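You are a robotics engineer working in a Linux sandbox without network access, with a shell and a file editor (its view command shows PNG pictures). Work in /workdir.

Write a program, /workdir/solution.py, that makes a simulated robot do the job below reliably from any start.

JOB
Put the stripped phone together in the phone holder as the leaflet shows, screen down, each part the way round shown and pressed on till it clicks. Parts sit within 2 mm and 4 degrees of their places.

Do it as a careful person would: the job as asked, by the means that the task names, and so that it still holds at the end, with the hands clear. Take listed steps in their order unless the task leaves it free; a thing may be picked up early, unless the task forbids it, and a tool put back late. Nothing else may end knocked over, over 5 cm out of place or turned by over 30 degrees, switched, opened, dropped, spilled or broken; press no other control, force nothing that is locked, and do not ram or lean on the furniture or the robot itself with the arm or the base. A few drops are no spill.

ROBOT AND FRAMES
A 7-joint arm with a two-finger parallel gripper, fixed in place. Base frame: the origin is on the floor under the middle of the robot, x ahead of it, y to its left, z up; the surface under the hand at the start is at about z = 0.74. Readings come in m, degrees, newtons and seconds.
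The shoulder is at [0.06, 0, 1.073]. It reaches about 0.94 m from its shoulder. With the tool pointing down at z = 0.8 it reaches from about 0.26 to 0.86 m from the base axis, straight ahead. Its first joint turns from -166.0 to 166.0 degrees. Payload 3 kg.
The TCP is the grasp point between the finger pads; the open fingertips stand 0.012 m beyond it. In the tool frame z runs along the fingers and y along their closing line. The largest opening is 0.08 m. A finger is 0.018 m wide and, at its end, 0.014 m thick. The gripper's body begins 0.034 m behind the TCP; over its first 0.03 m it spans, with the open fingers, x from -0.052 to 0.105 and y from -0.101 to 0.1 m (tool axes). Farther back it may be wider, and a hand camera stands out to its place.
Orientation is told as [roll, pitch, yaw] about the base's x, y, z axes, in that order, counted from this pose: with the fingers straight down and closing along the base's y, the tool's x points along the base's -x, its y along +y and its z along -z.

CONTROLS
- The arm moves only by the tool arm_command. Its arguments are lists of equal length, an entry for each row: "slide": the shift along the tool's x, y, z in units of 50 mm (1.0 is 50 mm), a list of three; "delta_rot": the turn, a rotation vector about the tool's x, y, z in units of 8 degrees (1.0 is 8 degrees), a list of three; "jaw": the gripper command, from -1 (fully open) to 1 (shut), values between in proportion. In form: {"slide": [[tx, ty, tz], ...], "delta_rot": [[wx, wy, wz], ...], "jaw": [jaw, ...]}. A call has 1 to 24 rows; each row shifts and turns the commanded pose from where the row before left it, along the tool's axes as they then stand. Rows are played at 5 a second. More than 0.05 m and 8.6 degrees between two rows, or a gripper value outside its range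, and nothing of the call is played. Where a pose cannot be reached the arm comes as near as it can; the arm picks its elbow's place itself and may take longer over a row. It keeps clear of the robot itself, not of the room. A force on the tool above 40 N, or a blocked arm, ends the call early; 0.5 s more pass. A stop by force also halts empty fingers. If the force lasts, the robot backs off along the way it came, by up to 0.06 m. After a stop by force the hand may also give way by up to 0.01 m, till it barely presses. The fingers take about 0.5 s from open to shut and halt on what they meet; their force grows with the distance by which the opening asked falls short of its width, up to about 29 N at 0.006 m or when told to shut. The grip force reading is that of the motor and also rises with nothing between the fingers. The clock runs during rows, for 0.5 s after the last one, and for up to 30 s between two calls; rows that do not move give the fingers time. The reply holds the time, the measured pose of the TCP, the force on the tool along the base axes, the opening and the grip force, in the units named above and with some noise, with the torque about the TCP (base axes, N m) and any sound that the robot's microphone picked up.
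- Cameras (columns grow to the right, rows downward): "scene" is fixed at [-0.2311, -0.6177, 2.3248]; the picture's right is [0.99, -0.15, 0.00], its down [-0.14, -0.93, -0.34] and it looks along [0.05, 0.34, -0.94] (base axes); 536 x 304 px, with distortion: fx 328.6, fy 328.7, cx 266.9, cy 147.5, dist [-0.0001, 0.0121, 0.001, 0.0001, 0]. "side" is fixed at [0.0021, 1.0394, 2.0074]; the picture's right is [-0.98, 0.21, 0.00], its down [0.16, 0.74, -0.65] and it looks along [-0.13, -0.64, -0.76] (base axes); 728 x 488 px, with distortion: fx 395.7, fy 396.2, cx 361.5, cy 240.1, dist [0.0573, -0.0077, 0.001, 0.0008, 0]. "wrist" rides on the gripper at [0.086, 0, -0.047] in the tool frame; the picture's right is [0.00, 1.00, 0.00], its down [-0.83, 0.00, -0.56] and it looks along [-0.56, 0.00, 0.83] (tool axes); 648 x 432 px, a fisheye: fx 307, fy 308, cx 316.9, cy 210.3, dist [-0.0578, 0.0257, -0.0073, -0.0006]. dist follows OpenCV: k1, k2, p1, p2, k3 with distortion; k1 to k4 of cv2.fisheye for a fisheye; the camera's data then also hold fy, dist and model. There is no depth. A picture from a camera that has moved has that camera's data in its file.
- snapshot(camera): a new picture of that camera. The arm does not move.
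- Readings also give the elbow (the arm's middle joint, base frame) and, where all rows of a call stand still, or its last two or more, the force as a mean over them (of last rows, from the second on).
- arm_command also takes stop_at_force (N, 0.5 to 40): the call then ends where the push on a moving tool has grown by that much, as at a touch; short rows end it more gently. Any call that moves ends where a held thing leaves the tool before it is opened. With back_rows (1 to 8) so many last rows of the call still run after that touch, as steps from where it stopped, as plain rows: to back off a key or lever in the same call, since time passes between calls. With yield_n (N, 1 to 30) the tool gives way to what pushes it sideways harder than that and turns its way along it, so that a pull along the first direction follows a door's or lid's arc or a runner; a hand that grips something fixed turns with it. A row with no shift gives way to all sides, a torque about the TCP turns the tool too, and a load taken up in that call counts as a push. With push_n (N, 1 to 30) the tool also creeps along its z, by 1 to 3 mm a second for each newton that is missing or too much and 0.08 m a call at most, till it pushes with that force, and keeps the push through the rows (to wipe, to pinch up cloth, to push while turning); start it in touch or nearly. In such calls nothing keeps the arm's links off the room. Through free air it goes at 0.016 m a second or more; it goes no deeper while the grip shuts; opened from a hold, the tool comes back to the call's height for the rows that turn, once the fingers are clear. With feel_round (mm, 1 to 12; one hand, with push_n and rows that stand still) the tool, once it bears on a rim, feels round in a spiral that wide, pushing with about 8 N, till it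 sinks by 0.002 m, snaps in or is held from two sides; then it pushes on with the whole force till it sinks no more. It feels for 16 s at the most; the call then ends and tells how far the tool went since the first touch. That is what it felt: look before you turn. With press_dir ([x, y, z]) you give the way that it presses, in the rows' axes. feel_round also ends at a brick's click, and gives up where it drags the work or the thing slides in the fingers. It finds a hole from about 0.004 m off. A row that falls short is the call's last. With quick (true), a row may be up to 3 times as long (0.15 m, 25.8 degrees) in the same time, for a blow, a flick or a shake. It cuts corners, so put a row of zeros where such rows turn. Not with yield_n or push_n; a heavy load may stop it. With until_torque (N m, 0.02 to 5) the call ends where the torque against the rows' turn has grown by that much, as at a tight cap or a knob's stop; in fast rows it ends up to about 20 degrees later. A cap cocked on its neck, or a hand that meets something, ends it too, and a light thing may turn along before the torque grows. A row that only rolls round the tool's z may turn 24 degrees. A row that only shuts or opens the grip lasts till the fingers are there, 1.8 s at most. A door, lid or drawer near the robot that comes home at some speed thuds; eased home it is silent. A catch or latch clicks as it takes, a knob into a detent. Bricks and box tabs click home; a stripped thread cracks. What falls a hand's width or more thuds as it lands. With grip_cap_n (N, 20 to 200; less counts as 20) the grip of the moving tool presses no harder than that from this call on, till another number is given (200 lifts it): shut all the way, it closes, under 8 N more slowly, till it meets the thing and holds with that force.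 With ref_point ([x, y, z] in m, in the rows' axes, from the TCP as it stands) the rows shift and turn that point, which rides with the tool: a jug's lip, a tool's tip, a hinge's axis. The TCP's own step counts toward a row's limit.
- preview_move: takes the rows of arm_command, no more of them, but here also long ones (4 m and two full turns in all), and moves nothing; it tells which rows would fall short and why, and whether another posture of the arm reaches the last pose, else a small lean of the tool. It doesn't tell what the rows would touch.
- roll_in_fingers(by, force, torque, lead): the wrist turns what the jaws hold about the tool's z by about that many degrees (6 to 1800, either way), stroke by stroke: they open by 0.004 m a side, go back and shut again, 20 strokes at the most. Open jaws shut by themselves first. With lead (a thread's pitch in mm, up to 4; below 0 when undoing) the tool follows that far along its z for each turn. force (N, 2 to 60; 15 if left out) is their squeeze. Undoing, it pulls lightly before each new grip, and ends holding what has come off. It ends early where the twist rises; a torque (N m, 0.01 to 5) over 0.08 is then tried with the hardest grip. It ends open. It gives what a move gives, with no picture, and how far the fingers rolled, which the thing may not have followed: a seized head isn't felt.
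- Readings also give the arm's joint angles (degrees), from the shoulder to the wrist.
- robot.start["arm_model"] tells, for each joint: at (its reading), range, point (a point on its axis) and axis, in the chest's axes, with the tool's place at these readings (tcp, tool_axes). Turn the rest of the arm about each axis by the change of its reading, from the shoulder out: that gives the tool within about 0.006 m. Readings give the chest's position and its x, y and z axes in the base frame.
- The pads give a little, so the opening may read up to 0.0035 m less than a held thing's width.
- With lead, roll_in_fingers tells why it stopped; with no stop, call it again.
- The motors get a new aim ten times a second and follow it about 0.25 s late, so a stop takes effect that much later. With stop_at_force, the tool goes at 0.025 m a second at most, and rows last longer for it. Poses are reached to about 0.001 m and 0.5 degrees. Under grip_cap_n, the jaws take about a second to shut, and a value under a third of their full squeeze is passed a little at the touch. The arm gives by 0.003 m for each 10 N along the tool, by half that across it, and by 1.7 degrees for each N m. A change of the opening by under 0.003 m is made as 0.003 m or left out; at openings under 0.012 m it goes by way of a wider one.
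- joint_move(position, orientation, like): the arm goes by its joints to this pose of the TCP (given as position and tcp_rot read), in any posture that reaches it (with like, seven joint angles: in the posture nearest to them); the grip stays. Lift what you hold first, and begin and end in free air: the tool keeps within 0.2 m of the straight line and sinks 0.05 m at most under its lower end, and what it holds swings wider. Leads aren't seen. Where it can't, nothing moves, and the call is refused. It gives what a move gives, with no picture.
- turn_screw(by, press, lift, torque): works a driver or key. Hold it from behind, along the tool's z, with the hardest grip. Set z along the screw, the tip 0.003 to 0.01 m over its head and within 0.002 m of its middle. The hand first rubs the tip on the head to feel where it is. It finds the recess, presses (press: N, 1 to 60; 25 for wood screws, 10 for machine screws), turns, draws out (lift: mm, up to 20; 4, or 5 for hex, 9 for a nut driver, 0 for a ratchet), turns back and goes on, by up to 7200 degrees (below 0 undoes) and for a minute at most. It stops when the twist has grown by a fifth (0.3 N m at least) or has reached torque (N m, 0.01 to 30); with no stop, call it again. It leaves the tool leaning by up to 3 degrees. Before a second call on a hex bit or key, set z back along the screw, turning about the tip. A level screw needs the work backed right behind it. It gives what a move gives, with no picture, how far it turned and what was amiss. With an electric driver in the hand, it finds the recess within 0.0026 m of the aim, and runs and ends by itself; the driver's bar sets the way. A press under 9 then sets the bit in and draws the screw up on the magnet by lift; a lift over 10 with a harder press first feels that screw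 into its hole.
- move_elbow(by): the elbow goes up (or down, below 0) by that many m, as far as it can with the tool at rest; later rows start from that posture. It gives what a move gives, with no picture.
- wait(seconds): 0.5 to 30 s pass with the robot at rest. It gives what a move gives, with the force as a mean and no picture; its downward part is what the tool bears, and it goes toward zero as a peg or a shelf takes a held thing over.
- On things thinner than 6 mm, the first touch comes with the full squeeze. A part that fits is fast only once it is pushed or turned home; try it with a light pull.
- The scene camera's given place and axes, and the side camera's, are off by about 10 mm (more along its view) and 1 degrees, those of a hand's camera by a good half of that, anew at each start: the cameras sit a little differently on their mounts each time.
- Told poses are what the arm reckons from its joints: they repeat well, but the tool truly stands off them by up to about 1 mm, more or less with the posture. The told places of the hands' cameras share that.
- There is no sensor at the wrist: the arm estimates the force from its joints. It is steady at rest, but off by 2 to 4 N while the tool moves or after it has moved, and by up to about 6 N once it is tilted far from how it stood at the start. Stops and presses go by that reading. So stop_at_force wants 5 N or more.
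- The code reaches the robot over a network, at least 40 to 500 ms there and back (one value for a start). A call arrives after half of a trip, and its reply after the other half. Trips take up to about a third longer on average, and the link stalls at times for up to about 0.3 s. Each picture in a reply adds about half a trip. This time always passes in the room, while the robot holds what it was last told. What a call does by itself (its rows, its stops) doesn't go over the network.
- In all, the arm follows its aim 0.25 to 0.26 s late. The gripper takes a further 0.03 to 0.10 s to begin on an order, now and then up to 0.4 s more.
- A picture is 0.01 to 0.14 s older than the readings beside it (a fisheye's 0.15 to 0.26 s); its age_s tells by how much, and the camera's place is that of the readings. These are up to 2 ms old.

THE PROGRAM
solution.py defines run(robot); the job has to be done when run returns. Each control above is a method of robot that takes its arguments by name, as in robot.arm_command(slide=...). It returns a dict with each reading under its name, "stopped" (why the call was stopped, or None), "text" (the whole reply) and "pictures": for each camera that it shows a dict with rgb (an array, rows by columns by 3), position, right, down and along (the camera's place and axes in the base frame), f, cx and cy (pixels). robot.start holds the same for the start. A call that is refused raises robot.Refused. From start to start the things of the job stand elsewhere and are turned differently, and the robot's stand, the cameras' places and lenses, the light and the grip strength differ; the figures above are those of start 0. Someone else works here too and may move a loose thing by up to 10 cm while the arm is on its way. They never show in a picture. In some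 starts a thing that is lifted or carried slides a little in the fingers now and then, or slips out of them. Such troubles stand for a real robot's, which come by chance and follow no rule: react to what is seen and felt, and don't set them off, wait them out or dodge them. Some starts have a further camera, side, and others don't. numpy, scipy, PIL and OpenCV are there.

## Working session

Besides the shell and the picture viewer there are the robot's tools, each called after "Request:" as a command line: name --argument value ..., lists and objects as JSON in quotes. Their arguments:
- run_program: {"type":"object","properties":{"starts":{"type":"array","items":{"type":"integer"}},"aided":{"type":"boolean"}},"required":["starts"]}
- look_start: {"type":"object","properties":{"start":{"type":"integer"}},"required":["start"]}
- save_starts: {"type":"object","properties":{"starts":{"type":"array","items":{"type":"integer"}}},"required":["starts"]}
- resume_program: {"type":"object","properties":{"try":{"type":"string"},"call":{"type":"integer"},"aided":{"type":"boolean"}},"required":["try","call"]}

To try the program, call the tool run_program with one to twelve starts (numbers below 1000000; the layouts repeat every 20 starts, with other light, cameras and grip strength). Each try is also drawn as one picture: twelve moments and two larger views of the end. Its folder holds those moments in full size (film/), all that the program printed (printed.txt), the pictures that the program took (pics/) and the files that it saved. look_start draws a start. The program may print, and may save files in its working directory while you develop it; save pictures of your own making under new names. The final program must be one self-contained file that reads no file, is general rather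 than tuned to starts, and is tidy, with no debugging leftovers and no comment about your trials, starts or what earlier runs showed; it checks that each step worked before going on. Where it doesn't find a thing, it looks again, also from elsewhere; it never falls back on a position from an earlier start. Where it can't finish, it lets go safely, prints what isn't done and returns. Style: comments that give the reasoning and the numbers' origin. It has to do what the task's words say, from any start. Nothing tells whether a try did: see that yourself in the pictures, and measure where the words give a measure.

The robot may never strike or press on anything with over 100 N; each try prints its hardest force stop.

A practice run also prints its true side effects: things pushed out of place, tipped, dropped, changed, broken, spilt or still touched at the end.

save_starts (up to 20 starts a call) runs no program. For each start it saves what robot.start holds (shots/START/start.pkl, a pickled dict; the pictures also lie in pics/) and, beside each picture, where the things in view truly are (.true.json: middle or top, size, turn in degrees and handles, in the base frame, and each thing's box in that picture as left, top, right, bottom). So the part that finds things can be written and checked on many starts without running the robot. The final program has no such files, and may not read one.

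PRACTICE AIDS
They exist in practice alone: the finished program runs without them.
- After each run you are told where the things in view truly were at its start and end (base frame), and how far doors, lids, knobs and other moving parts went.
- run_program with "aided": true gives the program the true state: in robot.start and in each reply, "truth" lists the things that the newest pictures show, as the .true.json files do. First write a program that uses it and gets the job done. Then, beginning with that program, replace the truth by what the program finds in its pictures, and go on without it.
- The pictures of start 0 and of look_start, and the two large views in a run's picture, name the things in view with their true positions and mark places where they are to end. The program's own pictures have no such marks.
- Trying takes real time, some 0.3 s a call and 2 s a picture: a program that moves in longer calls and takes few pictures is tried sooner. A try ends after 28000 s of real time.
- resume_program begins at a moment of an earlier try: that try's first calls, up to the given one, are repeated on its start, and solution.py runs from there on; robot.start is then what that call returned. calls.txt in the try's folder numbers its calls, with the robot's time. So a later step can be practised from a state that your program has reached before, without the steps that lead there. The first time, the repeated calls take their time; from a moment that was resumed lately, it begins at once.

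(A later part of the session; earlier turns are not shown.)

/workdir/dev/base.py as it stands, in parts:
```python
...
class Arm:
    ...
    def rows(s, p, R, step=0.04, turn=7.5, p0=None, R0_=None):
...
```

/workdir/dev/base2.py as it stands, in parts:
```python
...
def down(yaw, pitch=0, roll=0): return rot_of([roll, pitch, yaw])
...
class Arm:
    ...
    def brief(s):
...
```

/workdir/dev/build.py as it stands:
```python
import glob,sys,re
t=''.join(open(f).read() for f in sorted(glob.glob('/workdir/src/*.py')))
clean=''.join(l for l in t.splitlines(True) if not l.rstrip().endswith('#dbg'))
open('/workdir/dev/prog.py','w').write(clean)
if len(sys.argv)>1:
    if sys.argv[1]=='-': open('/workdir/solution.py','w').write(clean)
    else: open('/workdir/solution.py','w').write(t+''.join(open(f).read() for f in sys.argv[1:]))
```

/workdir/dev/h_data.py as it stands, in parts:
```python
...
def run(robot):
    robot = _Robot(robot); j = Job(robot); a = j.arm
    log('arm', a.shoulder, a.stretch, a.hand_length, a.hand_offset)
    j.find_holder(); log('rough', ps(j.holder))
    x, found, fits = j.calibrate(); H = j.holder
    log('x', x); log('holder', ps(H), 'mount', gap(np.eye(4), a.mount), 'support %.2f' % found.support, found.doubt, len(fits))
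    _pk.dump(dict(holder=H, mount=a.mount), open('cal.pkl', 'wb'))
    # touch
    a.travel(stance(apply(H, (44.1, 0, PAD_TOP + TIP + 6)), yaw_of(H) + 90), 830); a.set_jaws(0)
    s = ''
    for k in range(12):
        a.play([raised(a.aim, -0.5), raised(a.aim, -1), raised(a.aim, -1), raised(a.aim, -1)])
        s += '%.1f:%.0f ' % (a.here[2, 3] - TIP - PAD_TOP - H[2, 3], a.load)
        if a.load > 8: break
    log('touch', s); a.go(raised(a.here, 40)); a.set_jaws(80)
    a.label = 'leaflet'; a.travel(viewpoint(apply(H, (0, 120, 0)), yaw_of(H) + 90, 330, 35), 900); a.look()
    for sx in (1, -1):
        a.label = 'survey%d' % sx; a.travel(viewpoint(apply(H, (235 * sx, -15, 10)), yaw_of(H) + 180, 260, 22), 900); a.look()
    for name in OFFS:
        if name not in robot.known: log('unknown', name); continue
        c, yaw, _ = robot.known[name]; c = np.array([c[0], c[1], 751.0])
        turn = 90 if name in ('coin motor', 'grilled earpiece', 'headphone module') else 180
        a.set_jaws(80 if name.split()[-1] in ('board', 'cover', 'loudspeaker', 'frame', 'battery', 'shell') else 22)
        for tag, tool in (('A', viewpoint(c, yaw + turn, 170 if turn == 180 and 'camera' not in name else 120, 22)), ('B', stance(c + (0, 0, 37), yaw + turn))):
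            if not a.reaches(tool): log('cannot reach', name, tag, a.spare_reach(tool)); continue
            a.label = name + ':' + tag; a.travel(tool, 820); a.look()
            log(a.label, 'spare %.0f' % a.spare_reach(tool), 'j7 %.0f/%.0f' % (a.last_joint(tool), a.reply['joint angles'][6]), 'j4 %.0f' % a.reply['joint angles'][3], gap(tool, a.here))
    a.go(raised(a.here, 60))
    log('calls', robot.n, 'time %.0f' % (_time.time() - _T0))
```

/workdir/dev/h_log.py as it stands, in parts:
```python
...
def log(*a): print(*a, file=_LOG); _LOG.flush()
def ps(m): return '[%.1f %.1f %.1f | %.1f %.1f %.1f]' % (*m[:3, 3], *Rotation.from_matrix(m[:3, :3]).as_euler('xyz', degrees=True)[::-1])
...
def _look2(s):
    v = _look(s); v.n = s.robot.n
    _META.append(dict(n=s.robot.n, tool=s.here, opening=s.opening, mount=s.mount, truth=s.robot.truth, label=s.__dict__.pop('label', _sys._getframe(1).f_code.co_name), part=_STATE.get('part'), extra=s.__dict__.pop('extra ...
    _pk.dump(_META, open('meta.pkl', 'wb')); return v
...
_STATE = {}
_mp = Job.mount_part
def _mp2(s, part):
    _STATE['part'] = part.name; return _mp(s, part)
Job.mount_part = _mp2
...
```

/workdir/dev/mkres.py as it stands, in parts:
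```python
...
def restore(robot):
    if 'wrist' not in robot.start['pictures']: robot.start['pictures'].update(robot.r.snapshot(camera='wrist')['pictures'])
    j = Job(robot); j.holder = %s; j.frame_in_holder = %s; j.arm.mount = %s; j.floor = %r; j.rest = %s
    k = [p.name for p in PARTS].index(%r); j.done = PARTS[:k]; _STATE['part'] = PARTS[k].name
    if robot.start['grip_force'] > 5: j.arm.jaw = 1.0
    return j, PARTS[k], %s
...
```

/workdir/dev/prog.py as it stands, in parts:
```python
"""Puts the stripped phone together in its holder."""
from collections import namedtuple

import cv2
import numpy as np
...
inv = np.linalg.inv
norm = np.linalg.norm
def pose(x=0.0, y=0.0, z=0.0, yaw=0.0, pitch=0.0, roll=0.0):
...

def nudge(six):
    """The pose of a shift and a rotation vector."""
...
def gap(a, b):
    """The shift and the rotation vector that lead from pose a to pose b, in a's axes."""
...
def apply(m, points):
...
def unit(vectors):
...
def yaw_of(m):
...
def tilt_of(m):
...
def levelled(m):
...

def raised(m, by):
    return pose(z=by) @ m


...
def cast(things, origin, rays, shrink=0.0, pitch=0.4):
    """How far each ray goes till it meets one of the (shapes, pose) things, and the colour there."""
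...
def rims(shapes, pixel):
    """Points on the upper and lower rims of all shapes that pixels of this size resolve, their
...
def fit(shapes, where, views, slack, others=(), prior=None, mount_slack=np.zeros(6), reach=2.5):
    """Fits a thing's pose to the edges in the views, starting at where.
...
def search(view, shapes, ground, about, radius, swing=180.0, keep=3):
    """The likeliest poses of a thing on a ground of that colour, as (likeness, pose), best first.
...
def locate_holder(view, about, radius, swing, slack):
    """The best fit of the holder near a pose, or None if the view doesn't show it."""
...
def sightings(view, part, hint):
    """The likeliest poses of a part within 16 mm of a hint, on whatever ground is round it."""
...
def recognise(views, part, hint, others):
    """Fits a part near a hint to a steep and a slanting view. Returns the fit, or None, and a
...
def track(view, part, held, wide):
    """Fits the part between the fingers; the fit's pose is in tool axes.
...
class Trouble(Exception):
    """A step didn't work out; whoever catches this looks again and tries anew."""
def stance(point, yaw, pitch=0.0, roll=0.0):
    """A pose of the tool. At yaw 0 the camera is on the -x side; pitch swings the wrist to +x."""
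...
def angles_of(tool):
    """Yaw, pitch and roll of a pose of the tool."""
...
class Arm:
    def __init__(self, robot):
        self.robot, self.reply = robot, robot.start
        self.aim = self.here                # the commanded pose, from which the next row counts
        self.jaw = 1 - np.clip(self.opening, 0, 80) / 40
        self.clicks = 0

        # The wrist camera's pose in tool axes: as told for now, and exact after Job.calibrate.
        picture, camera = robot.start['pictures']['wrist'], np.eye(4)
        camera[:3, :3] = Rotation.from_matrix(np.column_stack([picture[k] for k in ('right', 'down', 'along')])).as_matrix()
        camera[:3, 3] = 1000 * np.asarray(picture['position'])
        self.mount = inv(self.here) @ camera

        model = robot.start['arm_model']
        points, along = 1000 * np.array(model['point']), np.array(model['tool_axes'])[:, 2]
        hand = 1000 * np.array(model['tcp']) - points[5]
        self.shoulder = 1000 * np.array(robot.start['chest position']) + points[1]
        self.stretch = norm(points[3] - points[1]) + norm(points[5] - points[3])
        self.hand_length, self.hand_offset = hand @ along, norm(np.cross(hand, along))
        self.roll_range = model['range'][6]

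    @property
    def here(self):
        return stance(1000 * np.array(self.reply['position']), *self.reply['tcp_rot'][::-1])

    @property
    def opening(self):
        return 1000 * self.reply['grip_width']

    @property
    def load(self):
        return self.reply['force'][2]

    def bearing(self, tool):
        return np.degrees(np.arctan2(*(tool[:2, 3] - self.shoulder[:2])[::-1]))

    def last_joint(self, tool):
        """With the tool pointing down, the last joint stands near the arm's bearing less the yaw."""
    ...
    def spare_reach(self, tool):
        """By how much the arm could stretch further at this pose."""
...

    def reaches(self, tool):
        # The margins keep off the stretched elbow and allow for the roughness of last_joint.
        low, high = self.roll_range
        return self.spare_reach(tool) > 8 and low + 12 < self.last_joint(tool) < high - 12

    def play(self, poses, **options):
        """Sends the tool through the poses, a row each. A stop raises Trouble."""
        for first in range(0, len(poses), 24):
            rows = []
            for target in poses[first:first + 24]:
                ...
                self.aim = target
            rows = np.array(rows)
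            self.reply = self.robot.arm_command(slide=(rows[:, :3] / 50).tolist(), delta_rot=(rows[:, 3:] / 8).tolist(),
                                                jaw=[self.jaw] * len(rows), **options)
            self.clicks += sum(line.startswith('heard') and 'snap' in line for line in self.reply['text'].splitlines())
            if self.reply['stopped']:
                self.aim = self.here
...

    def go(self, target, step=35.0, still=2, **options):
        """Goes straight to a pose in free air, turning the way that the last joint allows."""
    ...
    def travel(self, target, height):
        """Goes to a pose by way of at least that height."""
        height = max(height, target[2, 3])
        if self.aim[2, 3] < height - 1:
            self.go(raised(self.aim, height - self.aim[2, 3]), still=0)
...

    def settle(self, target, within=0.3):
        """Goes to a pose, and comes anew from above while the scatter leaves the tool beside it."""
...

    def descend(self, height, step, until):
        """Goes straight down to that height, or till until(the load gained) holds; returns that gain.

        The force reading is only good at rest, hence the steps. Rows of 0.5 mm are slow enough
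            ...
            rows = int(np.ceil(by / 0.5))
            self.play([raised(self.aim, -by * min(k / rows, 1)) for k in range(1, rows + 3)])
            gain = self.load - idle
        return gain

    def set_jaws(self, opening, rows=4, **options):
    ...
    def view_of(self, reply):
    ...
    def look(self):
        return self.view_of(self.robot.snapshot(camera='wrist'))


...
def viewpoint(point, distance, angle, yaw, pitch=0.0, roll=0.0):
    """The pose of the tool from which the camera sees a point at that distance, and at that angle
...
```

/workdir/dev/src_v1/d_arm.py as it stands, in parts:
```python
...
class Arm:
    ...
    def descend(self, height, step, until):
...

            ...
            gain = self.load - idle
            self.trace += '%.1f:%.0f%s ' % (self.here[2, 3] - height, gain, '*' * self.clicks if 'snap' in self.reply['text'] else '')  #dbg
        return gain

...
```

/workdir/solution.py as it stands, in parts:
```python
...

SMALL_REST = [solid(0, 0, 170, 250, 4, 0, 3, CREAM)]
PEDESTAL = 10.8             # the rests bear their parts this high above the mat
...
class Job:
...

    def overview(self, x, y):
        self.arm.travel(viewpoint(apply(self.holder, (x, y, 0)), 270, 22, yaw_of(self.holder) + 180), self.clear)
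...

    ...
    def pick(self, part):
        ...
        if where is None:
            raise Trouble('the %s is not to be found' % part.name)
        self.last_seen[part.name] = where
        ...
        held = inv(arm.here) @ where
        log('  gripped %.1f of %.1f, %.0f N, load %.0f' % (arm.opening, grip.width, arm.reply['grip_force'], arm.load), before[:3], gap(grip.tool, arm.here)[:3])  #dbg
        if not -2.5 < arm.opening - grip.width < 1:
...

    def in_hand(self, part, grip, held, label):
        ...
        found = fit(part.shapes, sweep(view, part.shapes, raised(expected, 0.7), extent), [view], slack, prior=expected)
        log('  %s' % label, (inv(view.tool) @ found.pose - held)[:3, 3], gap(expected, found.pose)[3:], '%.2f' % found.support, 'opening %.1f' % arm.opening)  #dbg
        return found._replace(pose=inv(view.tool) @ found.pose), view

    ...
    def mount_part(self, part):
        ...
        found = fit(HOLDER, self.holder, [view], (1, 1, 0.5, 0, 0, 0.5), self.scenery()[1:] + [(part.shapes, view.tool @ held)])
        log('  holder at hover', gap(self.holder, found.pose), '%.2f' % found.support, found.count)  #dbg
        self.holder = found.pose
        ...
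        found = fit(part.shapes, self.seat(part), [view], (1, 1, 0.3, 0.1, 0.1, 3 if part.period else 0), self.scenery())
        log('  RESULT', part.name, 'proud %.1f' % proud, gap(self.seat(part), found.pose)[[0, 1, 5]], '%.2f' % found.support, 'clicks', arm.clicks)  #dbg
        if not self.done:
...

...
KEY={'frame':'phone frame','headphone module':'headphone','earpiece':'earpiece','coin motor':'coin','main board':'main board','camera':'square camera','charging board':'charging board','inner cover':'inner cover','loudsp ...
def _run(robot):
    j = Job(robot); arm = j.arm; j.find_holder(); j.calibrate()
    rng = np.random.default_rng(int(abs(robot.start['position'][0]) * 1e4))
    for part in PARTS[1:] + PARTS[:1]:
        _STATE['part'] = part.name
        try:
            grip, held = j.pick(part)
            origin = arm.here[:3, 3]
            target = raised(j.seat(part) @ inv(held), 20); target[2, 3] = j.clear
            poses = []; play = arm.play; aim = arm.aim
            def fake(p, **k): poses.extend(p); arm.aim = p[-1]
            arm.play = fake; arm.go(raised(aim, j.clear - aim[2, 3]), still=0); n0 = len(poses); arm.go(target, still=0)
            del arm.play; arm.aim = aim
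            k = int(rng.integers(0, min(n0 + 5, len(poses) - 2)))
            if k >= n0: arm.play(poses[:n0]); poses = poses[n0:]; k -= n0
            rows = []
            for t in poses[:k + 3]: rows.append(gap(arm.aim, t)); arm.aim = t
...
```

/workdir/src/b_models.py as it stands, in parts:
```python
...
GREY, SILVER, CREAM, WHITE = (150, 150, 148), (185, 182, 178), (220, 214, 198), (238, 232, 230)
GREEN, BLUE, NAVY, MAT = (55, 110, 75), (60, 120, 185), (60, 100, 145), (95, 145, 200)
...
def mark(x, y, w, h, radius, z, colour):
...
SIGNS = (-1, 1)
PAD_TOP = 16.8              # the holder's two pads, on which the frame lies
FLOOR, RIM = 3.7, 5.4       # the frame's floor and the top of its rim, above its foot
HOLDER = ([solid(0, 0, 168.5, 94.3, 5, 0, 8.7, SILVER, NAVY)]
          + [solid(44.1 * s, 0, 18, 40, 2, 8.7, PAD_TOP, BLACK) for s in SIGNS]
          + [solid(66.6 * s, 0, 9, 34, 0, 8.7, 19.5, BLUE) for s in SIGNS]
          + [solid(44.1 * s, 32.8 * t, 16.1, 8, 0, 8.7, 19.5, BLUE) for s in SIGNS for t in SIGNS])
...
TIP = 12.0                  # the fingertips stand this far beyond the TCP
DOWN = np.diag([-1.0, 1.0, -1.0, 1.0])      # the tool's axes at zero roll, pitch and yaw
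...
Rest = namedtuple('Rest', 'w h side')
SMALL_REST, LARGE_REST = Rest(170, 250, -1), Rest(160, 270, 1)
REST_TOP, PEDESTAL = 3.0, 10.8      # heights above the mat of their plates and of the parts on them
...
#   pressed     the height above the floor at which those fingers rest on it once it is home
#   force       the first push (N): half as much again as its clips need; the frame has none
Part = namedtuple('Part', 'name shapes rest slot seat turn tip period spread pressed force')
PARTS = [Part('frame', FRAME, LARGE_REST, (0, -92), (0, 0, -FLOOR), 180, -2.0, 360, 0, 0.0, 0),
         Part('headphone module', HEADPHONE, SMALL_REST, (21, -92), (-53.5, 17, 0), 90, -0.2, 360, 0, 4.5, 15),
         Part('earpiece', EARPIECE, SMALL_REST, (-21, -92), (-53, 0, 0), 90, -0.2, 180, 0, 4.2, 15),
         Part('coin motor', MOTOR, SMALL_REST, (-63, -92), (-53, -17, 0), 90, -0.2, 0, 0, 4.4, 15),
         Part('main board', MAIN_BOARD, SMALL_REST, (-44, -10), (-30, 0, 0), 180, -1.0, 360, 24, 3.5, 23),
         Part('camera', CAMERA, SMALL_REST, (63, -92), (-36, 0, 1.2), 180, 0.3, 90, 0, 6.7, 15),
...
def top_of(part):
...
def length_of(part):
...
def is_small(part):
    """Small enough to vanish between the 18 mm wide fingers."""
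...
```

```bash
cd /workdir; python - <<'E'
import re
p='src/b_models.py'; t=open(p).read()
t=t.replace("#   force       the first push (N): half as much again as its clips need; the frame has none\n","")
t=t.replace("spread pressed force')","spread pressed')")
t=re.sub(r"(Part\('[a-z ]+', [A-Z_]+, [A-Z_]+, .*), \d+\)([,\]])\n",r"\1)\2\n",t)
open(p,'w').write(t)

p='src/d_arm.py'; t=open(p).read()
t=t.replace("""        self.clicks = 0

""","""        self.clicked = False

""")
t=t.replace("""    @property
    def load(self):
        return self.reply['force'][2]
""","""    @property
    def load(self):
        return self.reply['force'][2]

    @property
    def grips(self):
        return self.reply['grip_force'] > 8     # a part gives 16 N or more, empty jaws about none
""")
t=t.replace("""    def play(self, poses, **options):""","""    def listen(self, reply):
        self.clicked |= any(line.startswith('heard') and 'snap' in line for line in reply['text'].splitlines())
        return reply

    def play(self, poses, **options):""")
t=t.replace("""            self.reply = self.robot.arm_command(slide=(rows[:, :3] / 50).tolist(), delta_rot=(rows[:, 3:] / 8).tolist(),
                                                jaw=[self.jaw] * len(rows), **options)
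            self.clicks += sum(line.startswith('heard') and 'snap' in line for line in self.reply['text'].splitlines())
""","""            self.reply = self.listen(self.robot.arm_command(slide=(rows[:, :3] / 50).tolist(), jaw=[self.jaw] * len(rows),
                                                            delta_rot=(rows[:, 3:] / 8).tolist(), **options))
""")
t=t.replace('''        """Goes to a pose by way of at least that height."""
        height = max(height, target[2, 3])
''','''        """Goes to a pose by way of at least that height, and 1 mm more for each degree that the
        hand leans, by which its low side dips."""
        height = max(height + max(tilt_of(self.aim @ DOWN), tilt_of(target @ DOWN)), target[2, 3])
''')
t=t.replace('''    def descend(self, height, step, until):
        """Goes straight down to that height, or till until(the load gained) holds; returns that gain.
''','''    def descend(self, height, step, until, up=(0, 0, 1)):
        """Goes down along up to that height, or till until(the load gained) holds; returns that gain.
''')
t=t.replace("""            self.play([raised(self.aim, -by * min(k / rows, 1)) for k in range(1, rows + 3)])
""","""            self.play([raised(self.aim, -by * min(k / rows, 1), up) for k in range(1, rows + 3)])
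""")
t=t.replace("'*' * self.clicks if 'snap'","'*' if 'snap'")
t=t.replace("""        return self.view_of(self.robot.snapshot(camera='wrist'))""","""        return self.view_of(self.listen(self.robot.snapshot(camera='wrist')))""")
open(p,'w').write(t)

p='src/a_head.py'; t=open(p).read()
t=t.replace("""def raised(m, by):
    return pose(z=by) @ m
""","""def raised(m, by, up=(0, 0, 1)):
    return pose(*np.multiply(up, by / up[2])) @ m
""")
open(p,'w').write(t)
E
cat > src/e_job.py <<'E'


# --------------------------------------------------------------------------------------
# Choosing a grip
# --------------------------------------------------------------------------------------

# tool: where the fingers close; held: the part in tool axes; turn: the hand's yaw against the part;
# width: the part's between the pads; opening: theirs on the way in; plain: it can go in like this.
Grip = namedtuple('Grip', 'tool held turn width opening plain')


def ways_to_grip(part):
    """All ways as (cost, turn, pitch, roll, shift, slide, room), the plainest first.

    A cost of 1 or more means that the part has to be set down and taken anew. A pitch leans the
    wrist toward the robot, for reach; for a wide part a little roll and shift do that, too. A slide
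    along the part, or less room beside it, gets the fingers past what lies next to a fallen one.
    """
    leans = [(pitch and 1 + pitch / 50, pitch, 0, 0) for pitch in range(0, 31, 5)]
    if not is_small(part):
        leans += [(0.1 + (roll + shift) / 20, 0, s * roll, -s * shift)
                  for roll, shift in ((1.5, 0), (3, 0), (4, 0), (4, 3), (4, 6)) for s in SIGNS]
    ways = []
    for off in range(0, 360, 90 if part.period else 45):
        turn_cost = off / 1e4 if off % (part.period or 45) == 0 else 0.1 if off == 180 else 1
        for lean_cost, *lean in leans:
            ways += [(turn_cost + lean_cost + 2 * abs(slide) + (8 - room) / 15, part.turn + off, *lean, slide, room)
                     for slide in (0, -0.5, 0.5, -1, 1) for room in (8, 3.5)]
    return sorted(ways)


def underside(width, opening):
    """Points under the hand, in tool axes: the fingertips on their way from an opening to a width,
    and the corners of the gripper's body and of the camera."""
    tips = [(x, s * y, TIP) for x in np.linspace(-9, 9, 5) for y in np.linspace(width / 2 + 1.5, opening / 2 + 14, 6) for s in SIGNS]
    return np.array(tips + [(x, s * y, -34) for x, y in ((-52, 0), (-52, 100), (40, 100), (105, 0), (105, 40)) for s in SIGNS])


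def sunk(points, things):
    """How deep the deepest of some points is under the tops of the things; below 0 if all are clear."""
    depth = cast(things, points + (0, 0, 100), np.tile([0.0, 0.0, -1.0], (len(points), 1)), -0.7, np.inf)[0]
    return 100 - depth.min()


# --------------------------------------------------------------------------------------
# The job
# --------------------------------------------------------------------------------------

TABLE = 740.0                                           # roughly, as the task tells
MOUNT_SLACK = np.array([6, 6, 10, 0.7, 0.7, 0.7])       # how far off its told place the camera may sit
ATTEMPTS = 15                                           # for each part; setting it down counts as one


class GiveUp(Exception):
    """There is no way to go on."""


def touched(gain):
    return gain > 4         # N; at rest the force reading wanders by about 2


class Job:
    def __init__(self, robot):
        self.arm = Arm(robot)
        self.holder = self.floor = None     # its pose, and the height of the frame's floor as felt
        self.frame_in_holder = pose(z=PAD_TOP)
        self.rests, self.done = {}, []
        # About the part in hand: where it was last, its pose in tool axes while it is held, the
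        # grips that have failed on it, and how often it has slid.
        self.last_seen, self.held, self.failed, self.slides = None, None, [], 0

    # ---- the scene ----

    @property
    def clear(self):
        """The height of the TCP at which the fingers pass 10 mm over the finished phone."""
        return self.holder[2, 3] + 39 + TIP

    def seat(self, part):
        return self.holder @ self.frame_in_holder @ pose(*part.seat) @ pose(z=FLOOR)

    def slot(self, part):
        return self.rests[part.rest] @ pose(*part.slot, PEDESTAL)

    def in_slot(self, part, where):
        return part.rest in self.rests and norm(self.slot(part)[:3, 3] - where[:3, 3]) < 7

    def scenery(self):
        return [(HOLDER, self.holder)] + [(p.shapes, self.seat(p)) for p in self.done]

    def obstacles(self, part, where):
        """What the hand may meet round a part. The mat and the rests' plates are put 1.5 mm too low,
        since the fingers are to feel their way down to these."""
        things = self.scenery() + [([mark(0, 0, 2000, 2000, 0, -1.5, MAT)], self.holder)]
        things += [([mark(0, 0, rest.w, rest.h, 0, REST_TOP - 1.5, CREAM)], place) for rest, place in self.rests.items()]
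        for k, other in enumerate(PARTS):
            if other.rest in self.rests and not (other is part and self.in_slot(part, where)):
                # A pedestal is three quarters as large as its part.
                scale, top = (1, top_of(other)) if k > len(self.done) else (0.75, 0)
                things.append(([mark(0, 0, scale * other.shapes[0].w, scale * other.shapes[0].h, 0, top, CREAM)], self.slot(other)))
        return things

    def look_at(self, point, distance, angle, yaw, pitch=0.0, roll=0.0):
        """Takes a picture from that viewpoint, or from the nearest that the arm reaches."""
        arm = self.arm
        tool = viewpoint(point, distance, angle, yaw, pitch, roll)
        if not arm.turns_to(tool):
            tool = viewpoint(point, distance, angle, arm.bearing(tool))
        while arm.spare_reach(tool) < 8:
            tool = pose(*5 * unit(arm.shoulder - tool[:3, 3])) @ tool
        arm.travel(tool, TABLE + 60 if self.holder is None else self.clear)
        return arm.look()

    def find_holder(self):
        arm = self.arm

        def views():
            yield arm.view_of(arm.robot.start)
            for bearing in (0, 45, 90, -45, -90):
                yield self.look_at(apply(pose(yaw=bearing), (550, 0, TABLE)), 400, 20, bearing)

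        for view in views():
            for _, where in search(view, HOLDER, MAT, pose(400, 0, TABLE), 600, 90):
                found = locate_holder(self.look_at(where[:3, 3], 350, 25, arm.bearing(where)), where, 60, 15, (15, 15, 15, 3, 3, 8))
                if found:
                    # The holder is the same both ways round; the leaflet shows it as seen from the robot.
                    holder = levelled(found.pose)
                    self.holder = holder if holder[:2, 1] @ holder[:2, 3] > 0 else holder @ pose(yaw=180)
                    return
        raise GiveUp('the phone holder is not to be found')

    def calibrate(self):
        """Finds the camera's true seat on the hand, and the holder's pose, from views of the holder.

        A wrong seat moves the holder about as the hand turns and leans, so the views differ in both.
        """
        arm, rough, told = self.arm, self.holder, self.arm.mount
        views, seen = [], []

        def disagreement(x):
            holder, mount = rough @ pose(*x[:4]), told @ nudge(x[4:])
            return np.concatenate([gap(holder, v.tool @ mount @ s) for v, s in zip(views, seen)] + [0.3 * x[4:] / MOUNT_SLACK])

        for k, (turn, distance, angle, pitch) in enumerate(2 * [(90, 190, 25, 0), (45, 150, 28, 0), (90, 130, 30, 20), (135, 160, 22, -20),
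                                                                (180, 170, 35, 25), (180, 140, 30, 0), (225, 150, 28, 0)]):
            if k >= 7 and len(views) >= 5:      # the second round only makes up for views that failed
                break
            middle, yaw = apply(self.holder, (0, 0, PAD_TOP)), yaw_of(rough) + turn + 15 * (k // 7)
            if not arm.reaches(viewpoint(middle, distance, angle, yaw, pitch)):
                continue
            view = self.look_at(middle, distance, angle, yaw, pitch)
            found = locate_holder(view, self.holder, 25, 8, (10, 10, 15, 3, 3, 5))
            if found:
                views.append(view)
                seen.append(inv(view.camera) @ found.pose)
                x = least_squares(disagreement, np.zeros(10)).x
                self.holder, arm.mount = rough @ pose(*x[:4]), told @ nudge(x[4:])
        if len(views) < 4:
            raise GiveUp('the camera does not see the phone holder well enough')
        for v in views:
            v.camera = v.tool @ arm.mount
        found = fit(HOLDER, self.holder, views, (5, 5, 5, 0, 0, 2), mount_slack=MOUNT_SLACK)
        self.holder, arm.mount = found.pose, arm.mount @ found.mount
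        self.floor = self.holder[2, 3] + PAD_TOP + FLOOR
        log('holder', ps(self.holder), 'mount', gap(told, arm.mount), 'support %.2f' % found.support, len(views))  #dbg

    # ---- finding a part ----

    def hints(self, part):
        """Rough poses at which the part may be, the likeliest first; looks round for more as needed."""
        side, lookouts = part.rest.side, []
        if self.last_seen is not None:
            yield self.last_seen
            lookouts.append((*apply(inv(self.holder), self.last_seen[:3, 3])[:2], 200, 90))
        if part.rest in self.rests:
            yield self.slot(part)
        # Over its rest, the middle and the other rest; then closer and from another side.
        lookouts += [(235 * k * side, -15, 270, 180) for k in (1, 0, -1)]
        lookouts += [(110 * k * side, y, 180, 90) for k in (1, 2, 0, 3, -1, -2, -3) for y in (-110, 20)]
        for x, y, distance, turn in lookouts:
            about = self.holder @ pose(x, y, PEDESTAL)
            view = self.look_at(about[:3, 3], distance, 22, yaw_of(about) + turn)
            hits = [hit for ground in (CREAM, MAT) for hit in search(view, part.shapes, ground, about, 0.65 * distance, part.period / 2, 5)]
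            log('  overview', round(x), round(y), ' '.join('%.2f(%.0f %.0f)' % (s, *apply(inv(self.holder), w[:3, 3])[:2]) for s, w in hits))  #dbg
            yield from (where for likeness, where in sorted(hits, key=lambda hit: -hit[0]) if likeness > 0.35)

    def inspect(self, part, hint):
        """Looks closely at a place; returns the part's pose if it lies there."""
        arm, hint = self.arm, levelled(hint)
        grip = self.plan_grip(part, hint, [])
        if grip is None:
            return None
        arm.jaw = 1 - max(grip.opening, 20) / 40
        steep = self.look_at(hint[:3, 3], 120 if is_small(part) else 170, 18, *angles_of(grip.tool))
        hits = sightings(steep, part, hint)
        log('  inspect', ps(inv(self.holder) @ hint), ['%.2f' % h[0] for h in hits])  #dbg
        grip = self.plan_grip(part, hits[0][1], []) if hits and hits[0][0] > 0.35 else None
        if grip is None:
            return None
        arm.jaw = 1 - grip.opening / 40
        arm.travel(raised(grip.tool, max(24, self.clear - grip.tool[2, 3])), 0)
        views = [steep, arm.look()]
        others = self.scenery() if norm(hint[:2, 3] - self.holder[:2, 3]) < 120 + length_of(part) else []
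        found, merit = recognise(views, part, hint, others)
        log('  recognised', found and (ps(inv(self.holder) @ found.pose), '%.2f' % found.support), '%.2f' % merit)  #dbg
        if found is None:
            return None
        # The small parts are much alike, so away from its own place one has to beat the others.
        if is_small(part) and not self.in_slot(part, found.pose) and any(
                recognise(views, rival, hint, others)[1] > merit for rival in PARTS if is_small(rival) and rival is not part):
            log('  a rival wins')  #dbg
            return None
        grip = self.plan_grip(part, found.pose, self.obstacles(part, found.pose))
        if grip is None:
            raise GiveUp('the %s lies out of reach' % part.name)
        # What errors the camera has left cancel if the last look is taken from right over the grip.
        over = raised(grip.tool, 24, found.pose[:3, 2])
        if norm(gap(views[1].tool, over)) > 7:
            arm.jaw = 1 - grip.opening / 40
            arm.travel(over, self.clear)
            views.append(arm.look())
            found = fit(part.shapes, found.pose, views, (2, 2, 2, 1, 1, 3 if part.period else 0), others, reach=4)
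            log('  again', ps(inv(self.holder) @ found.pose), '%.2f' % found.support)  #dbg
        return fit(part.shapes, found.pose, views[-1:], (0.3, 0.3, 0.1, 0, 0, 0), others).pose

    def find(self, part):
        passed = []
        for hint in self.hints(part):
            if all(norm(hint[:2, 3] - other) > 5 for other in passed[-20:]):
                where = self.inspect(part, hint)
                if where is not None:
                    break
                passed.append(hint[:2, 3])
        else:
            raise GiveUp('the %s is not to be found' % part.name)
        # A part that still lies level on its pedestal tells where its rest is, and so the others.
        if (self.last_seen is None and part.period == 360 and tilt_of(where) < 4
                and abs(where[2, 3] - self.holder[2, 3] - PEDESTAL) < 2.5):
            self.rests[part.rest] = levelled(where) @ inv(pose(*part.slot, where[2, 3] - self.holder[2, 3]))
        self.last_seen = where
        return where

    # ---- handling it ----

    def plan_grip(self, part, where, obstacles):
        """The best grip within reach, or None. Each mm that obstacles keep the fingertips too high costs 1."""
        body, best, grip = part.shapes[0], np.inf, None
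        for cost, turn, pitch, roll, shift, slide, room in ways_to_grip(part):
            if cost >= best:
                break
            width, along = (body.h, body.w) if turn % 180 == 0 else (body.w, body.h)
            opening, plain = min(80, width + room + 2 * abs(shift)), cost < 1 and tilt_of(where) < 4
            tool = where @ pose(yaw=turn) @ stance((slide * max(9, 0.35 * along), 0, part.tip), 0, pitch, roll) @ pose(0, shift, -TIP)
            if width > 72 or not self.arm.reaches(tool):
                continue
            lack = max(0, sunk(apply(tool, underside(width, opening)), obstacles) + 0.4)
            tool = raised(tool, lack, where[:3, 2])
            cost += lack + 5 * (part.tip + lack > top_of(part) - 1.2) + 2 * sum(norm(gap(tool, old)) < 4 for old in self.failed)
            if cost < best:
                # The pads will centre and square the part. If it looks the same at this turn, so be it.
                turn = part.turn if (turn - part.turn) % (part.period or 45) == 0 else turn
                x, _, z = apply(inv(tool), where[:3, 3])
                best, grip = cost, Grip(tool, pose(x, 0, z) @ inv(stance((0, 0, 0), turn, pitch)), turn, width, opening, plain)
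        return grip

    def pick(self, part):
        arm, where = self.arm, self.find(part)
        grip, up = self.plan_grip(part, where, self.obstacles(part, where)), where[:3, 2]
        if grip is None:
            raise Trouble('it is out of reach')
        log('  grip', grip.turn, ps(inv(where) @ grip.tool @ pose(z=TIP) @ DOWN), 'opening %.1f' % grip.opening, grip.plain, 'spare %.0f' % arm.spare_reach(grip.tool))  #dbg
        self.failed.append(grip.tool)
        arm.jaw = 1 - grip.opening / 40
        # In its slot the fingers have free way to its top; elsewhere they feel their way from afar.
        start = raised(grip.tool, top_of(part) - part.tip + 2 if self.in_slot(part, where) else 20, up)
        if norm(gap(arm.aim, start)[3:]) > 10:
            arm.travel(raised(start, 10, up), self.clear)
        arm.settle(start)
        arm.trace = ''  #dbg
        gain = arm.descend(grip.tool[2, 3], 2.5, touched, up)
        if touched(gain):
            arm.play([raised(arm.aim, 0.3 * (gain - 1), up)] * 2)       # eases off: the arm gives 0.3 mm for each N
        log('  descent', arm.trace, gap(grip.tool, arm.here)[:3])  #dbg
        if apply(inv(where) @ arm.here, (0, 0, TIP))[2] > top_of(part) - 0.7:
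            raise Trouble('the fingers do not get down beside it')

        # Jaws told to shut all the way can wedge a small part out from under them. 2.7 mm under its
        # width gives a firm grip; a board caught by its shields is up to 6 mm narrower.
        for k in range(1 if is_small(part) else 3):
            arm.set_jaws(grip.width - 2.7 - 3.2 * k, rows=6, grip_cap_n=20)
            if arm.grips:
                break
        log('  gripped %.1f of %.1f, %.0f N, load %.0f' % (arm.opening, grip.width, arm.reply['grip_force'], arm.load))  #dbg
        if not arm.grips or arm.opening > grip.width + 1:
            raise Trouble('it is not between the fingers')
        x, _, z = apply(inv(arm.here), where[:3, 3])
        self.held = pose(x - grip.held[0, 3], 0, z - grip.held[2, 3]) @ grip.held
        arm.label, arm.extra = 'gripped', self.state(part)  #dbg
        seen = track(arm.look(), part, pose(z=-0.7) @ self.held, False)
        log('  in hand', (seen.pose - self.held)[:3, 3], gap(self.held, seen.pose)[3:], '%.2f' % seen.support)  #dbg
        if not self.done and seen.support > 0.5:
            # The frame is centred between the pads, so it shows the camera's last sideways error.
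            back = pose(y=-np.clip(seen.pose[1, 3], -1, 1))
            arm.mount, seen = back @ arm.mount, seen._replace(pose=back @ seen.pose)
        arm.go(raised(arm.aim, 9, up), step=3, still=0)
        self.failed.pop()
        return grip, seen

    def state(self, part):  #dbg
        return dict(held=self.held, part=part.name, frame=self.frame_in_holder, holder=self.holder, floor=self.floor, rests={r.side: p for r, p in self.rests.items()}, last_seen=self.last_seen)  #dbg

    def set_down(self, place, above):
        """Lowers the held part from above a place till it or the fingers touch, and lets it go."""
        arm, target = self.arm, place @ inv(self.held)
        arm.settle(raised(target, above))
        arm.trace = ''  #dbg
        arm.descend(target[2, 3] - 3, 1.2, touched)
        log('  down', gap(target, arm.here), arm.trace)  #dbg
        self.held, self.last_seen = None, place
        arm.set_jaws(arm.opening + 5)

    def lay_aside(self, part):
        """Lays the held part on the mat in front of the holder, where it can be taken anew."""
        arm, body = self.arm, part.shapes[0]
        points = np.vstack([underside(arm.opening, arm.opening + 8), apply(self.held, rims([body._replace(low=0)], 2)[0])])
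        places = [self.holder @ pose(x, y, 0, yaw) for y in (-105, -125) for x in (0, -30, 30) for yaw in (0, 180, 90, 270)]
        things = [thing for thing in self.obstacles(part, places[0]) if thing[0][0].colour != MAT]
        place = min(places, key=lambda p: max(0, sunk(apply(p @ inv(self.held), points), things)) + 100 * (not arm.reaches(p @ inv(self.held))))
        log('  lay aside', ps(inv(self.holder) @ place))  #dbg
        arm.travel(raised(place @ inv(self.held), 20), self.clear)
        self.set_down(place, 12)

    def let_go(self, part):
        """After trouble: gets the hand empty and clear."""
        arm = self.arm
        arm.play([arm.aim] * 2)
        if self.held is not None and arm.grips and not arm.clicked:
            self.lay_aside(part)
        else:
            if self.held is not None:       # it has slipped out
                self.held, self.last_seen = None, pose(*arm.here[:2, 3], self.holder[2, 3] + PEDESTAL, yaw_of(self.last_seen))
            if arm.grips:
                arm.set_jaws(arm.opening + 5)
        arm.go(raised(arm.aim, 20, -arm.aim[:3, 2]), step=5)

    def place(self, part, grip, before):
        """Carries the part to its seat and lets it go there; before is how it was seen when gripped."""
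        arm = self.arm
        arm.travel(raised(self.seat(part) @ inv(self.held), 20), self.clear)
        arm.label, arm.extra = 'hover', self.state(part)  #dbg
        view = arm.look()
        seen = track(view, part, before.pose, True)
        # Without a slide the two fits agree within 0.6 mm.
        slide = norm((seen.pose - before.pose)[[0, 2], 3])
        log('  hover', (seen.pose - before.pose)[:3, 3], gap(before.pose, seen.pose)[3:], '%.2f' % seen.support, 'opening %.1f' % arm.opening)  #dbg
        if not arm.grips:
            raise Trouble('it is no longer held')
        if (slide > (0.9 if is_small(part) else 1.5) or seen.support < 0.45) and self.slides < 3:
            self.slides += 1
            raise Trouble('it has slid in the fingers')
        lean = np.zeros(6)
        if not is_small(part) and seen.support > 0.45:
            # A lean of up to 3 degrees is within the fit's doubt, and the seat takes it out.
            lean[3:5] = np.clip(gap(self.held, seen.pose)[3:5], -3, 3)
            self.held = seen.pose

        # The arm's errors depend on its posture, so the holder is measured again from here.
        holder = fit(HOLDER, self.holder, [view], (1, 1, 0.5, 0, 0, 0.5), self.scenery()[1:] + [(part.shapes, view.tool @ self.held)])
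        log('  holder at hover', gap(self.holder, holder.pose), '%.2f' % holder.support)  #dbg
        if holder.support > 0.5:
            self.holder = holder.pose
        self.set_down(self.seat(part) @ nudge(lean), 6)

    def square(self, part, grip):
        """A small part may have dropped askew, since the fingertips stop on the frame's rim. It is
        taken again by its top, which squares it, and nudged down."""
        arm, seat = self.arm, self.seat(part)
        tool = stance([*seat[:2, 3], self.floor + part.seat[2] + 3.4 + TIP], yaw_of(seat) + grip.turn)
        arm.settle(tool)
        arm.set_jaws(grip.width - 2.7, rows=6)
        arm.trace = ''  #dbg
        arm.descend(tool[2, 3] - 5, 1, lambda gain: gain > 7 or arm.clicked)
        log('  square', arm.opening, gap(tool, arm.here)[:3], arm.trace)  #dbg
        arm.set_jaws(grip.width + 4)

    def press(self, part, grip):
        """Presses the part with the fingertips; returns how far it stays proud of its home.

        On its clips a part stands 1 to 2 mm proud, and the stiffest clips need 26 N. One that stands
        higher lies on something else and isn't forced. After the click 7 N seat it fully.
        """
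        arm, seat, home = self.arm, self.seat(part), self.floor + part.pressed + TIP

        def enough(gain):
            on_clips = -1 < arm.here[2, 3] - home < 2.2
            return gain > (7 if arm.clicked or not self.done else 30 if on_clips else 14)

        arm.go(raised(arm.here, max(5, home + 7 - arm.here[2, 3])), step=4, still=0)
        arm.set_jaws(part.spread)
        arm.settle(stance([*seat[:2, 3], home + 3.5], yaw_of(seat) + grip.turn), 0.7)
        arm.trace = ''  #dbg
        arm.descend(home - 18, 1.3, enough)
        proud = arm.here[2, 3] - home
        log('  press', ' '.join('%.1f:%s' % (float(s.split(':')[0]) - 18, s.split(':')[1]) for s in arm.trace.split()))  #dbg
        arm.go(raised(arm.here, 20), step=5, still=0)
        return proud

    def check(self, part):
        """Looks whether the part lies in its seat; returns its pose in the holder."""
        seat, self.arm.jaw = self.seat(part), 0
        self.arm.label = 'check'  #dbg
        view = self.look_at(seat[:3, 3], 130, 18, yaw_of(seat) + part.turn)
        found = fit(part.shapes, seat, [view], (1, 1, 0.3, 0.1, 0.1, 3 if part.period else 0), self.scenery())
        holder = fit(HOLDER, self.holder, [view], (1, 1, 0.5, 0, 0, 0.5), self.scenery()[1:] + [(part.shapes, found.pose)]).pose
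        off = gap(holder @ inv(self.holder) @ seat, found.pose)
        log('  check', off[[0, 1, 5]], '%.2f' % found.support)  #dbg
        if found.support < 0.5 or norm(off[:2]) > 1.3 or abs(off[5]) > 3:
            raise Trouble('it is not in its seat')
        return inv(holder) @ found.pose

    def put_in(self, part):
        """One attempt at a part; raises Trouble unless it ends up home."""
        arm = self.arm
        grip, seen = self.pick(part)
        if not grip.plain or not arm.reaches(self.seat(part) @ inv(self.held)):
            raise Trouble('it has to be taken another way')
        self.place(part, grip, seen)
        if is_small(part) and part.period and not arm.clicked:
            self.square(part, grip)
        proud = self.press(part, grip)
        log('  RESULT', part.name, 'proud %.1f' % proud, arm.clicked)  #dbg
        if arm.clicked:
            return
        # The frame has no clips; on the holder's blocks it would stand over 1 mm proud.
        if proud > (0.6 if self.done else 0.9):
            raise Trouble('it has not gone home')
        found = self.check(part)
        if not self.done:
            self.frame_in_holder, self.floor = pose(*found[:2, 3], PAD_TOP, yaw_of(found)), self.floor + proud

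    def mount_part(self, part):
        arm = self.arm
        log('====', part.name, arm.robot.n)  #dbg
        self.last_seen, self.failed, self.slides, arm.clicked = None, [], 0, False
        for attempt in range(ATTEMPTS):
            try:
                if attempt:
                    self.let_go(part)
                if not arm.clicked:
                    self.put_in(part)
                self.done.append(part)
                return
            except (Trouble, arm.robot.Refused) as trouble:
                arm.aim = arm.here
                print('%s: %s' % (part.name, trouble))
                log('  TROUBLE', trouble, arm.robot.n)  #dbg
        raise GiveUp('the %s could not be put in' % part.name)


def run(robot):
    job = Job(robot)
    try:
        job.find_holder()
        job.calibrate()
        for part in PARTS:
            job.mount_part(part)
        print('The phone is put together.')
    except (GiveUp, Trouble, robot.Refused) as reason:
        print('Stopped, since %s. Not put in: %s.' % (reason, ', '.join(p.name for p in PARTS[len(job.done):])))
        if job.floor is not None:
            with suppress(Trouble, robot.Refused):
                job.let_go(PARTS[len(job.done)])
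    if job.floor is not None:
        with suppress(Trouble, robot.Refused):
            job.arm.go(raised(job.arm.aim, max(0, job.clear + 100 - job.arm.aim[2, 3])))
E
python - <<'E'
p='/workdir/src/a_head.py'; t=open(p).read()
t=t.replace("from collections import namedtuple\n","from collections import namedtuple\nfrom contextlib import suppress\n")
open(p,'w').write(t)
p='/workdir/src/d_arm.py'; t=open(p).read()
t=t.replace('''    def reaches(self, tool):
        # The margins keep off the stretched elbow and allow for the roughness of last_joint.
        low, high = self.roll_range
        return self.spare_reach(tool) > 8 and low + 12 < self.last_joint(tool) < high - 12
''','''    def turns_to(self, tool):
        low, high = self.roll_range
        return low + 12 < self.last_joint(tool) < high - 12     # the margin is for last_joint's roughness

    def reaches(self, tool):
        return self.spare_reach(tool) > 8 and self.turns_to(tool)       # keeps off the stretched elbow
''')
open(p,'w').write(t)
E
python dev/build.py; python -c "
import sys; sys.path.insert(0,'dev')
from prog import *
print([(p.name,len(ways_to_grip(p))) for p in PARTS]); print(ways_to_grip(PARTS[10])[:8]); print(PARTS[10][2:])"; python -m pyflakes dev/prog.py 2>/dev/null
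```

```text
[('frame', 680), ('headphone module', 280), ('earpiece', 280), ('coin motor', 560), ('main board', 680), ('camera', 280), ('charging board', 680), ('inner cover', 680), ('loudspeaker', 680), ('battery', 680), ('back shell', 680)]
[(0.0, 180, 0, 0, 0, 0, 8), (0.1, 360, 0, 0, 0, 0, 8), (0.175, 180, 0, -1.5, 0, 0, 8), (0.175, 180, 0, 1.5, 0, 0, 8), (0.25, 180, 0, -3, 0, 0, 8), (0.25, 180, 0, 3, 0, 0, 8), (0.275, 360, 0, -1.5, 0, 0, 8), (0.275, 360, 0, 1.5, 0, 0, 8)]
(Rest(w=160, h=270, side=1), (0, 92), (0, 0, -1), 180, 1.0, 360, 24, 7.1)
```

```bash
cd /workdir; python - <<'E'
p='/workdir/src/e_job.py'; t=open(p).read()
t=t.replace("        if proud > (0.6 if self.done else 0.9):","        if not -1.5 < proud < (0.6 if self.done else 0.9):")
open(p,'w').write(t)
p='/workdir/dev/h_log.py'; t=open(p).read()
t=t.replace("label=s.__dict__.pop('label', _sys._getframe(1).f_code.co_name)","label=s.__dict__.pop('label', _sys._getframe(2 if _sys._getframe(1).f_code.co_name == 'look_at' else 1).f_code.co_name)")
t=t.replace("extra=s.__dict__.pop('extra', {})))","extra=s.__dict__.pop('extra', _STATE['job'].state(_STATE['P']) if 'job' in _STATE else {})))")
t=t.replace("    _STATE['part'] = part.name; return _mp(s, part)","    _STATE.update(part=part.name, P=part, job=s); return _mp(s, part)")
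open(p,'w').write(t)
E
cat > dev/mkres.py <<'E'
# python dev/mkres.py run call [part] -> dev/h_state.py with the job's state at that call
import sys,pickle,numpy as np
M=pickle.load(open('/workdir/runs/%s/meta.pkl'%sys.argv[1],'rb')); n=int(sys.argv[2])
last=[m for m in M if m['n']<=n][-1]
m=[m for m in M if m['n']<=n and m['extra']][-1]; e=m['extra']
A=lambda a:'None' if a is None else 'np.array(%r)'%(np.asarray(a).tolist(),)
part=sys.argv[3] if len(sys.argv)>3 else last['part']
open('/workdir/dev/h_state.py','w').write('''
def _run(robot):
    if 'wrist' not in robot.start['pictures']: robot.start['pictures'].update(robot.r.snapshot(camera='wrist')['pictures'])
    j = Job(robot); j.holder = %s; j.frame_in_holder = %s; j.arm.mount = %s; j.floor = %r; j.rests = {%s}
    k = [p.name for p in PARTS].index(%r); j.done = PARTS[:k]; part = PARTS[k]; _STATE.update(part=part.name, P=part, job=j)
    j.held = %s; j.last_seen = %s
    if j.last_seen is None and j.held is not None: j.last_seen = j.holder
    if robot.start['grip_force'] > 5: j.arm.jaw = 1 - (j.arm.opening - 2) / 40
    seen = j.last_seen; j.let_go(part); seen = j.last_seen
    find = Job.find
    def first(s, p):
        Job.find = find; s.last_seen = seen; return find(s, p)
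    Job.find = first
    for part in PARTS[k:k + %d]: j.mount_part(part)
    j.arm.go(raised(j.arm.aim, 100))
'''%(A(e['holder']),A(e['frame']),A(last['mount']),float(e['floor']),', '.join('%s: %s'%('LARGE_REST' if s>0 else 'SMALL_REST',A(p)) for s,p in e.get('rests',{}).items()),part,A(e['held']),A(e.get('last_seen')),int(sys.argv[4]) if len(sys.argv)>4 else 1))
print(m['n'],m['label'],part)
E
cat > dev/brief.sh <<'E'
# brief.sh RUN : one line a start, plus troubles
for d in /workdir/runs/$1_*; do echo "$(basename $d): $(grep -c 'RESULT.*True' $d/log.txt) clicks; $(tail -1 $d/log.txt); $(grep -v -e ': it has to be taken' $d/printed.txt | cut -c1-110 | tr '\n' '|' | cut -c1-${2:-600})"; done
E
python dev/build.py dev/h_log.py; python -c "import ast;ast.parse(open('solution.py').read())"
```

```text
(no output)
```

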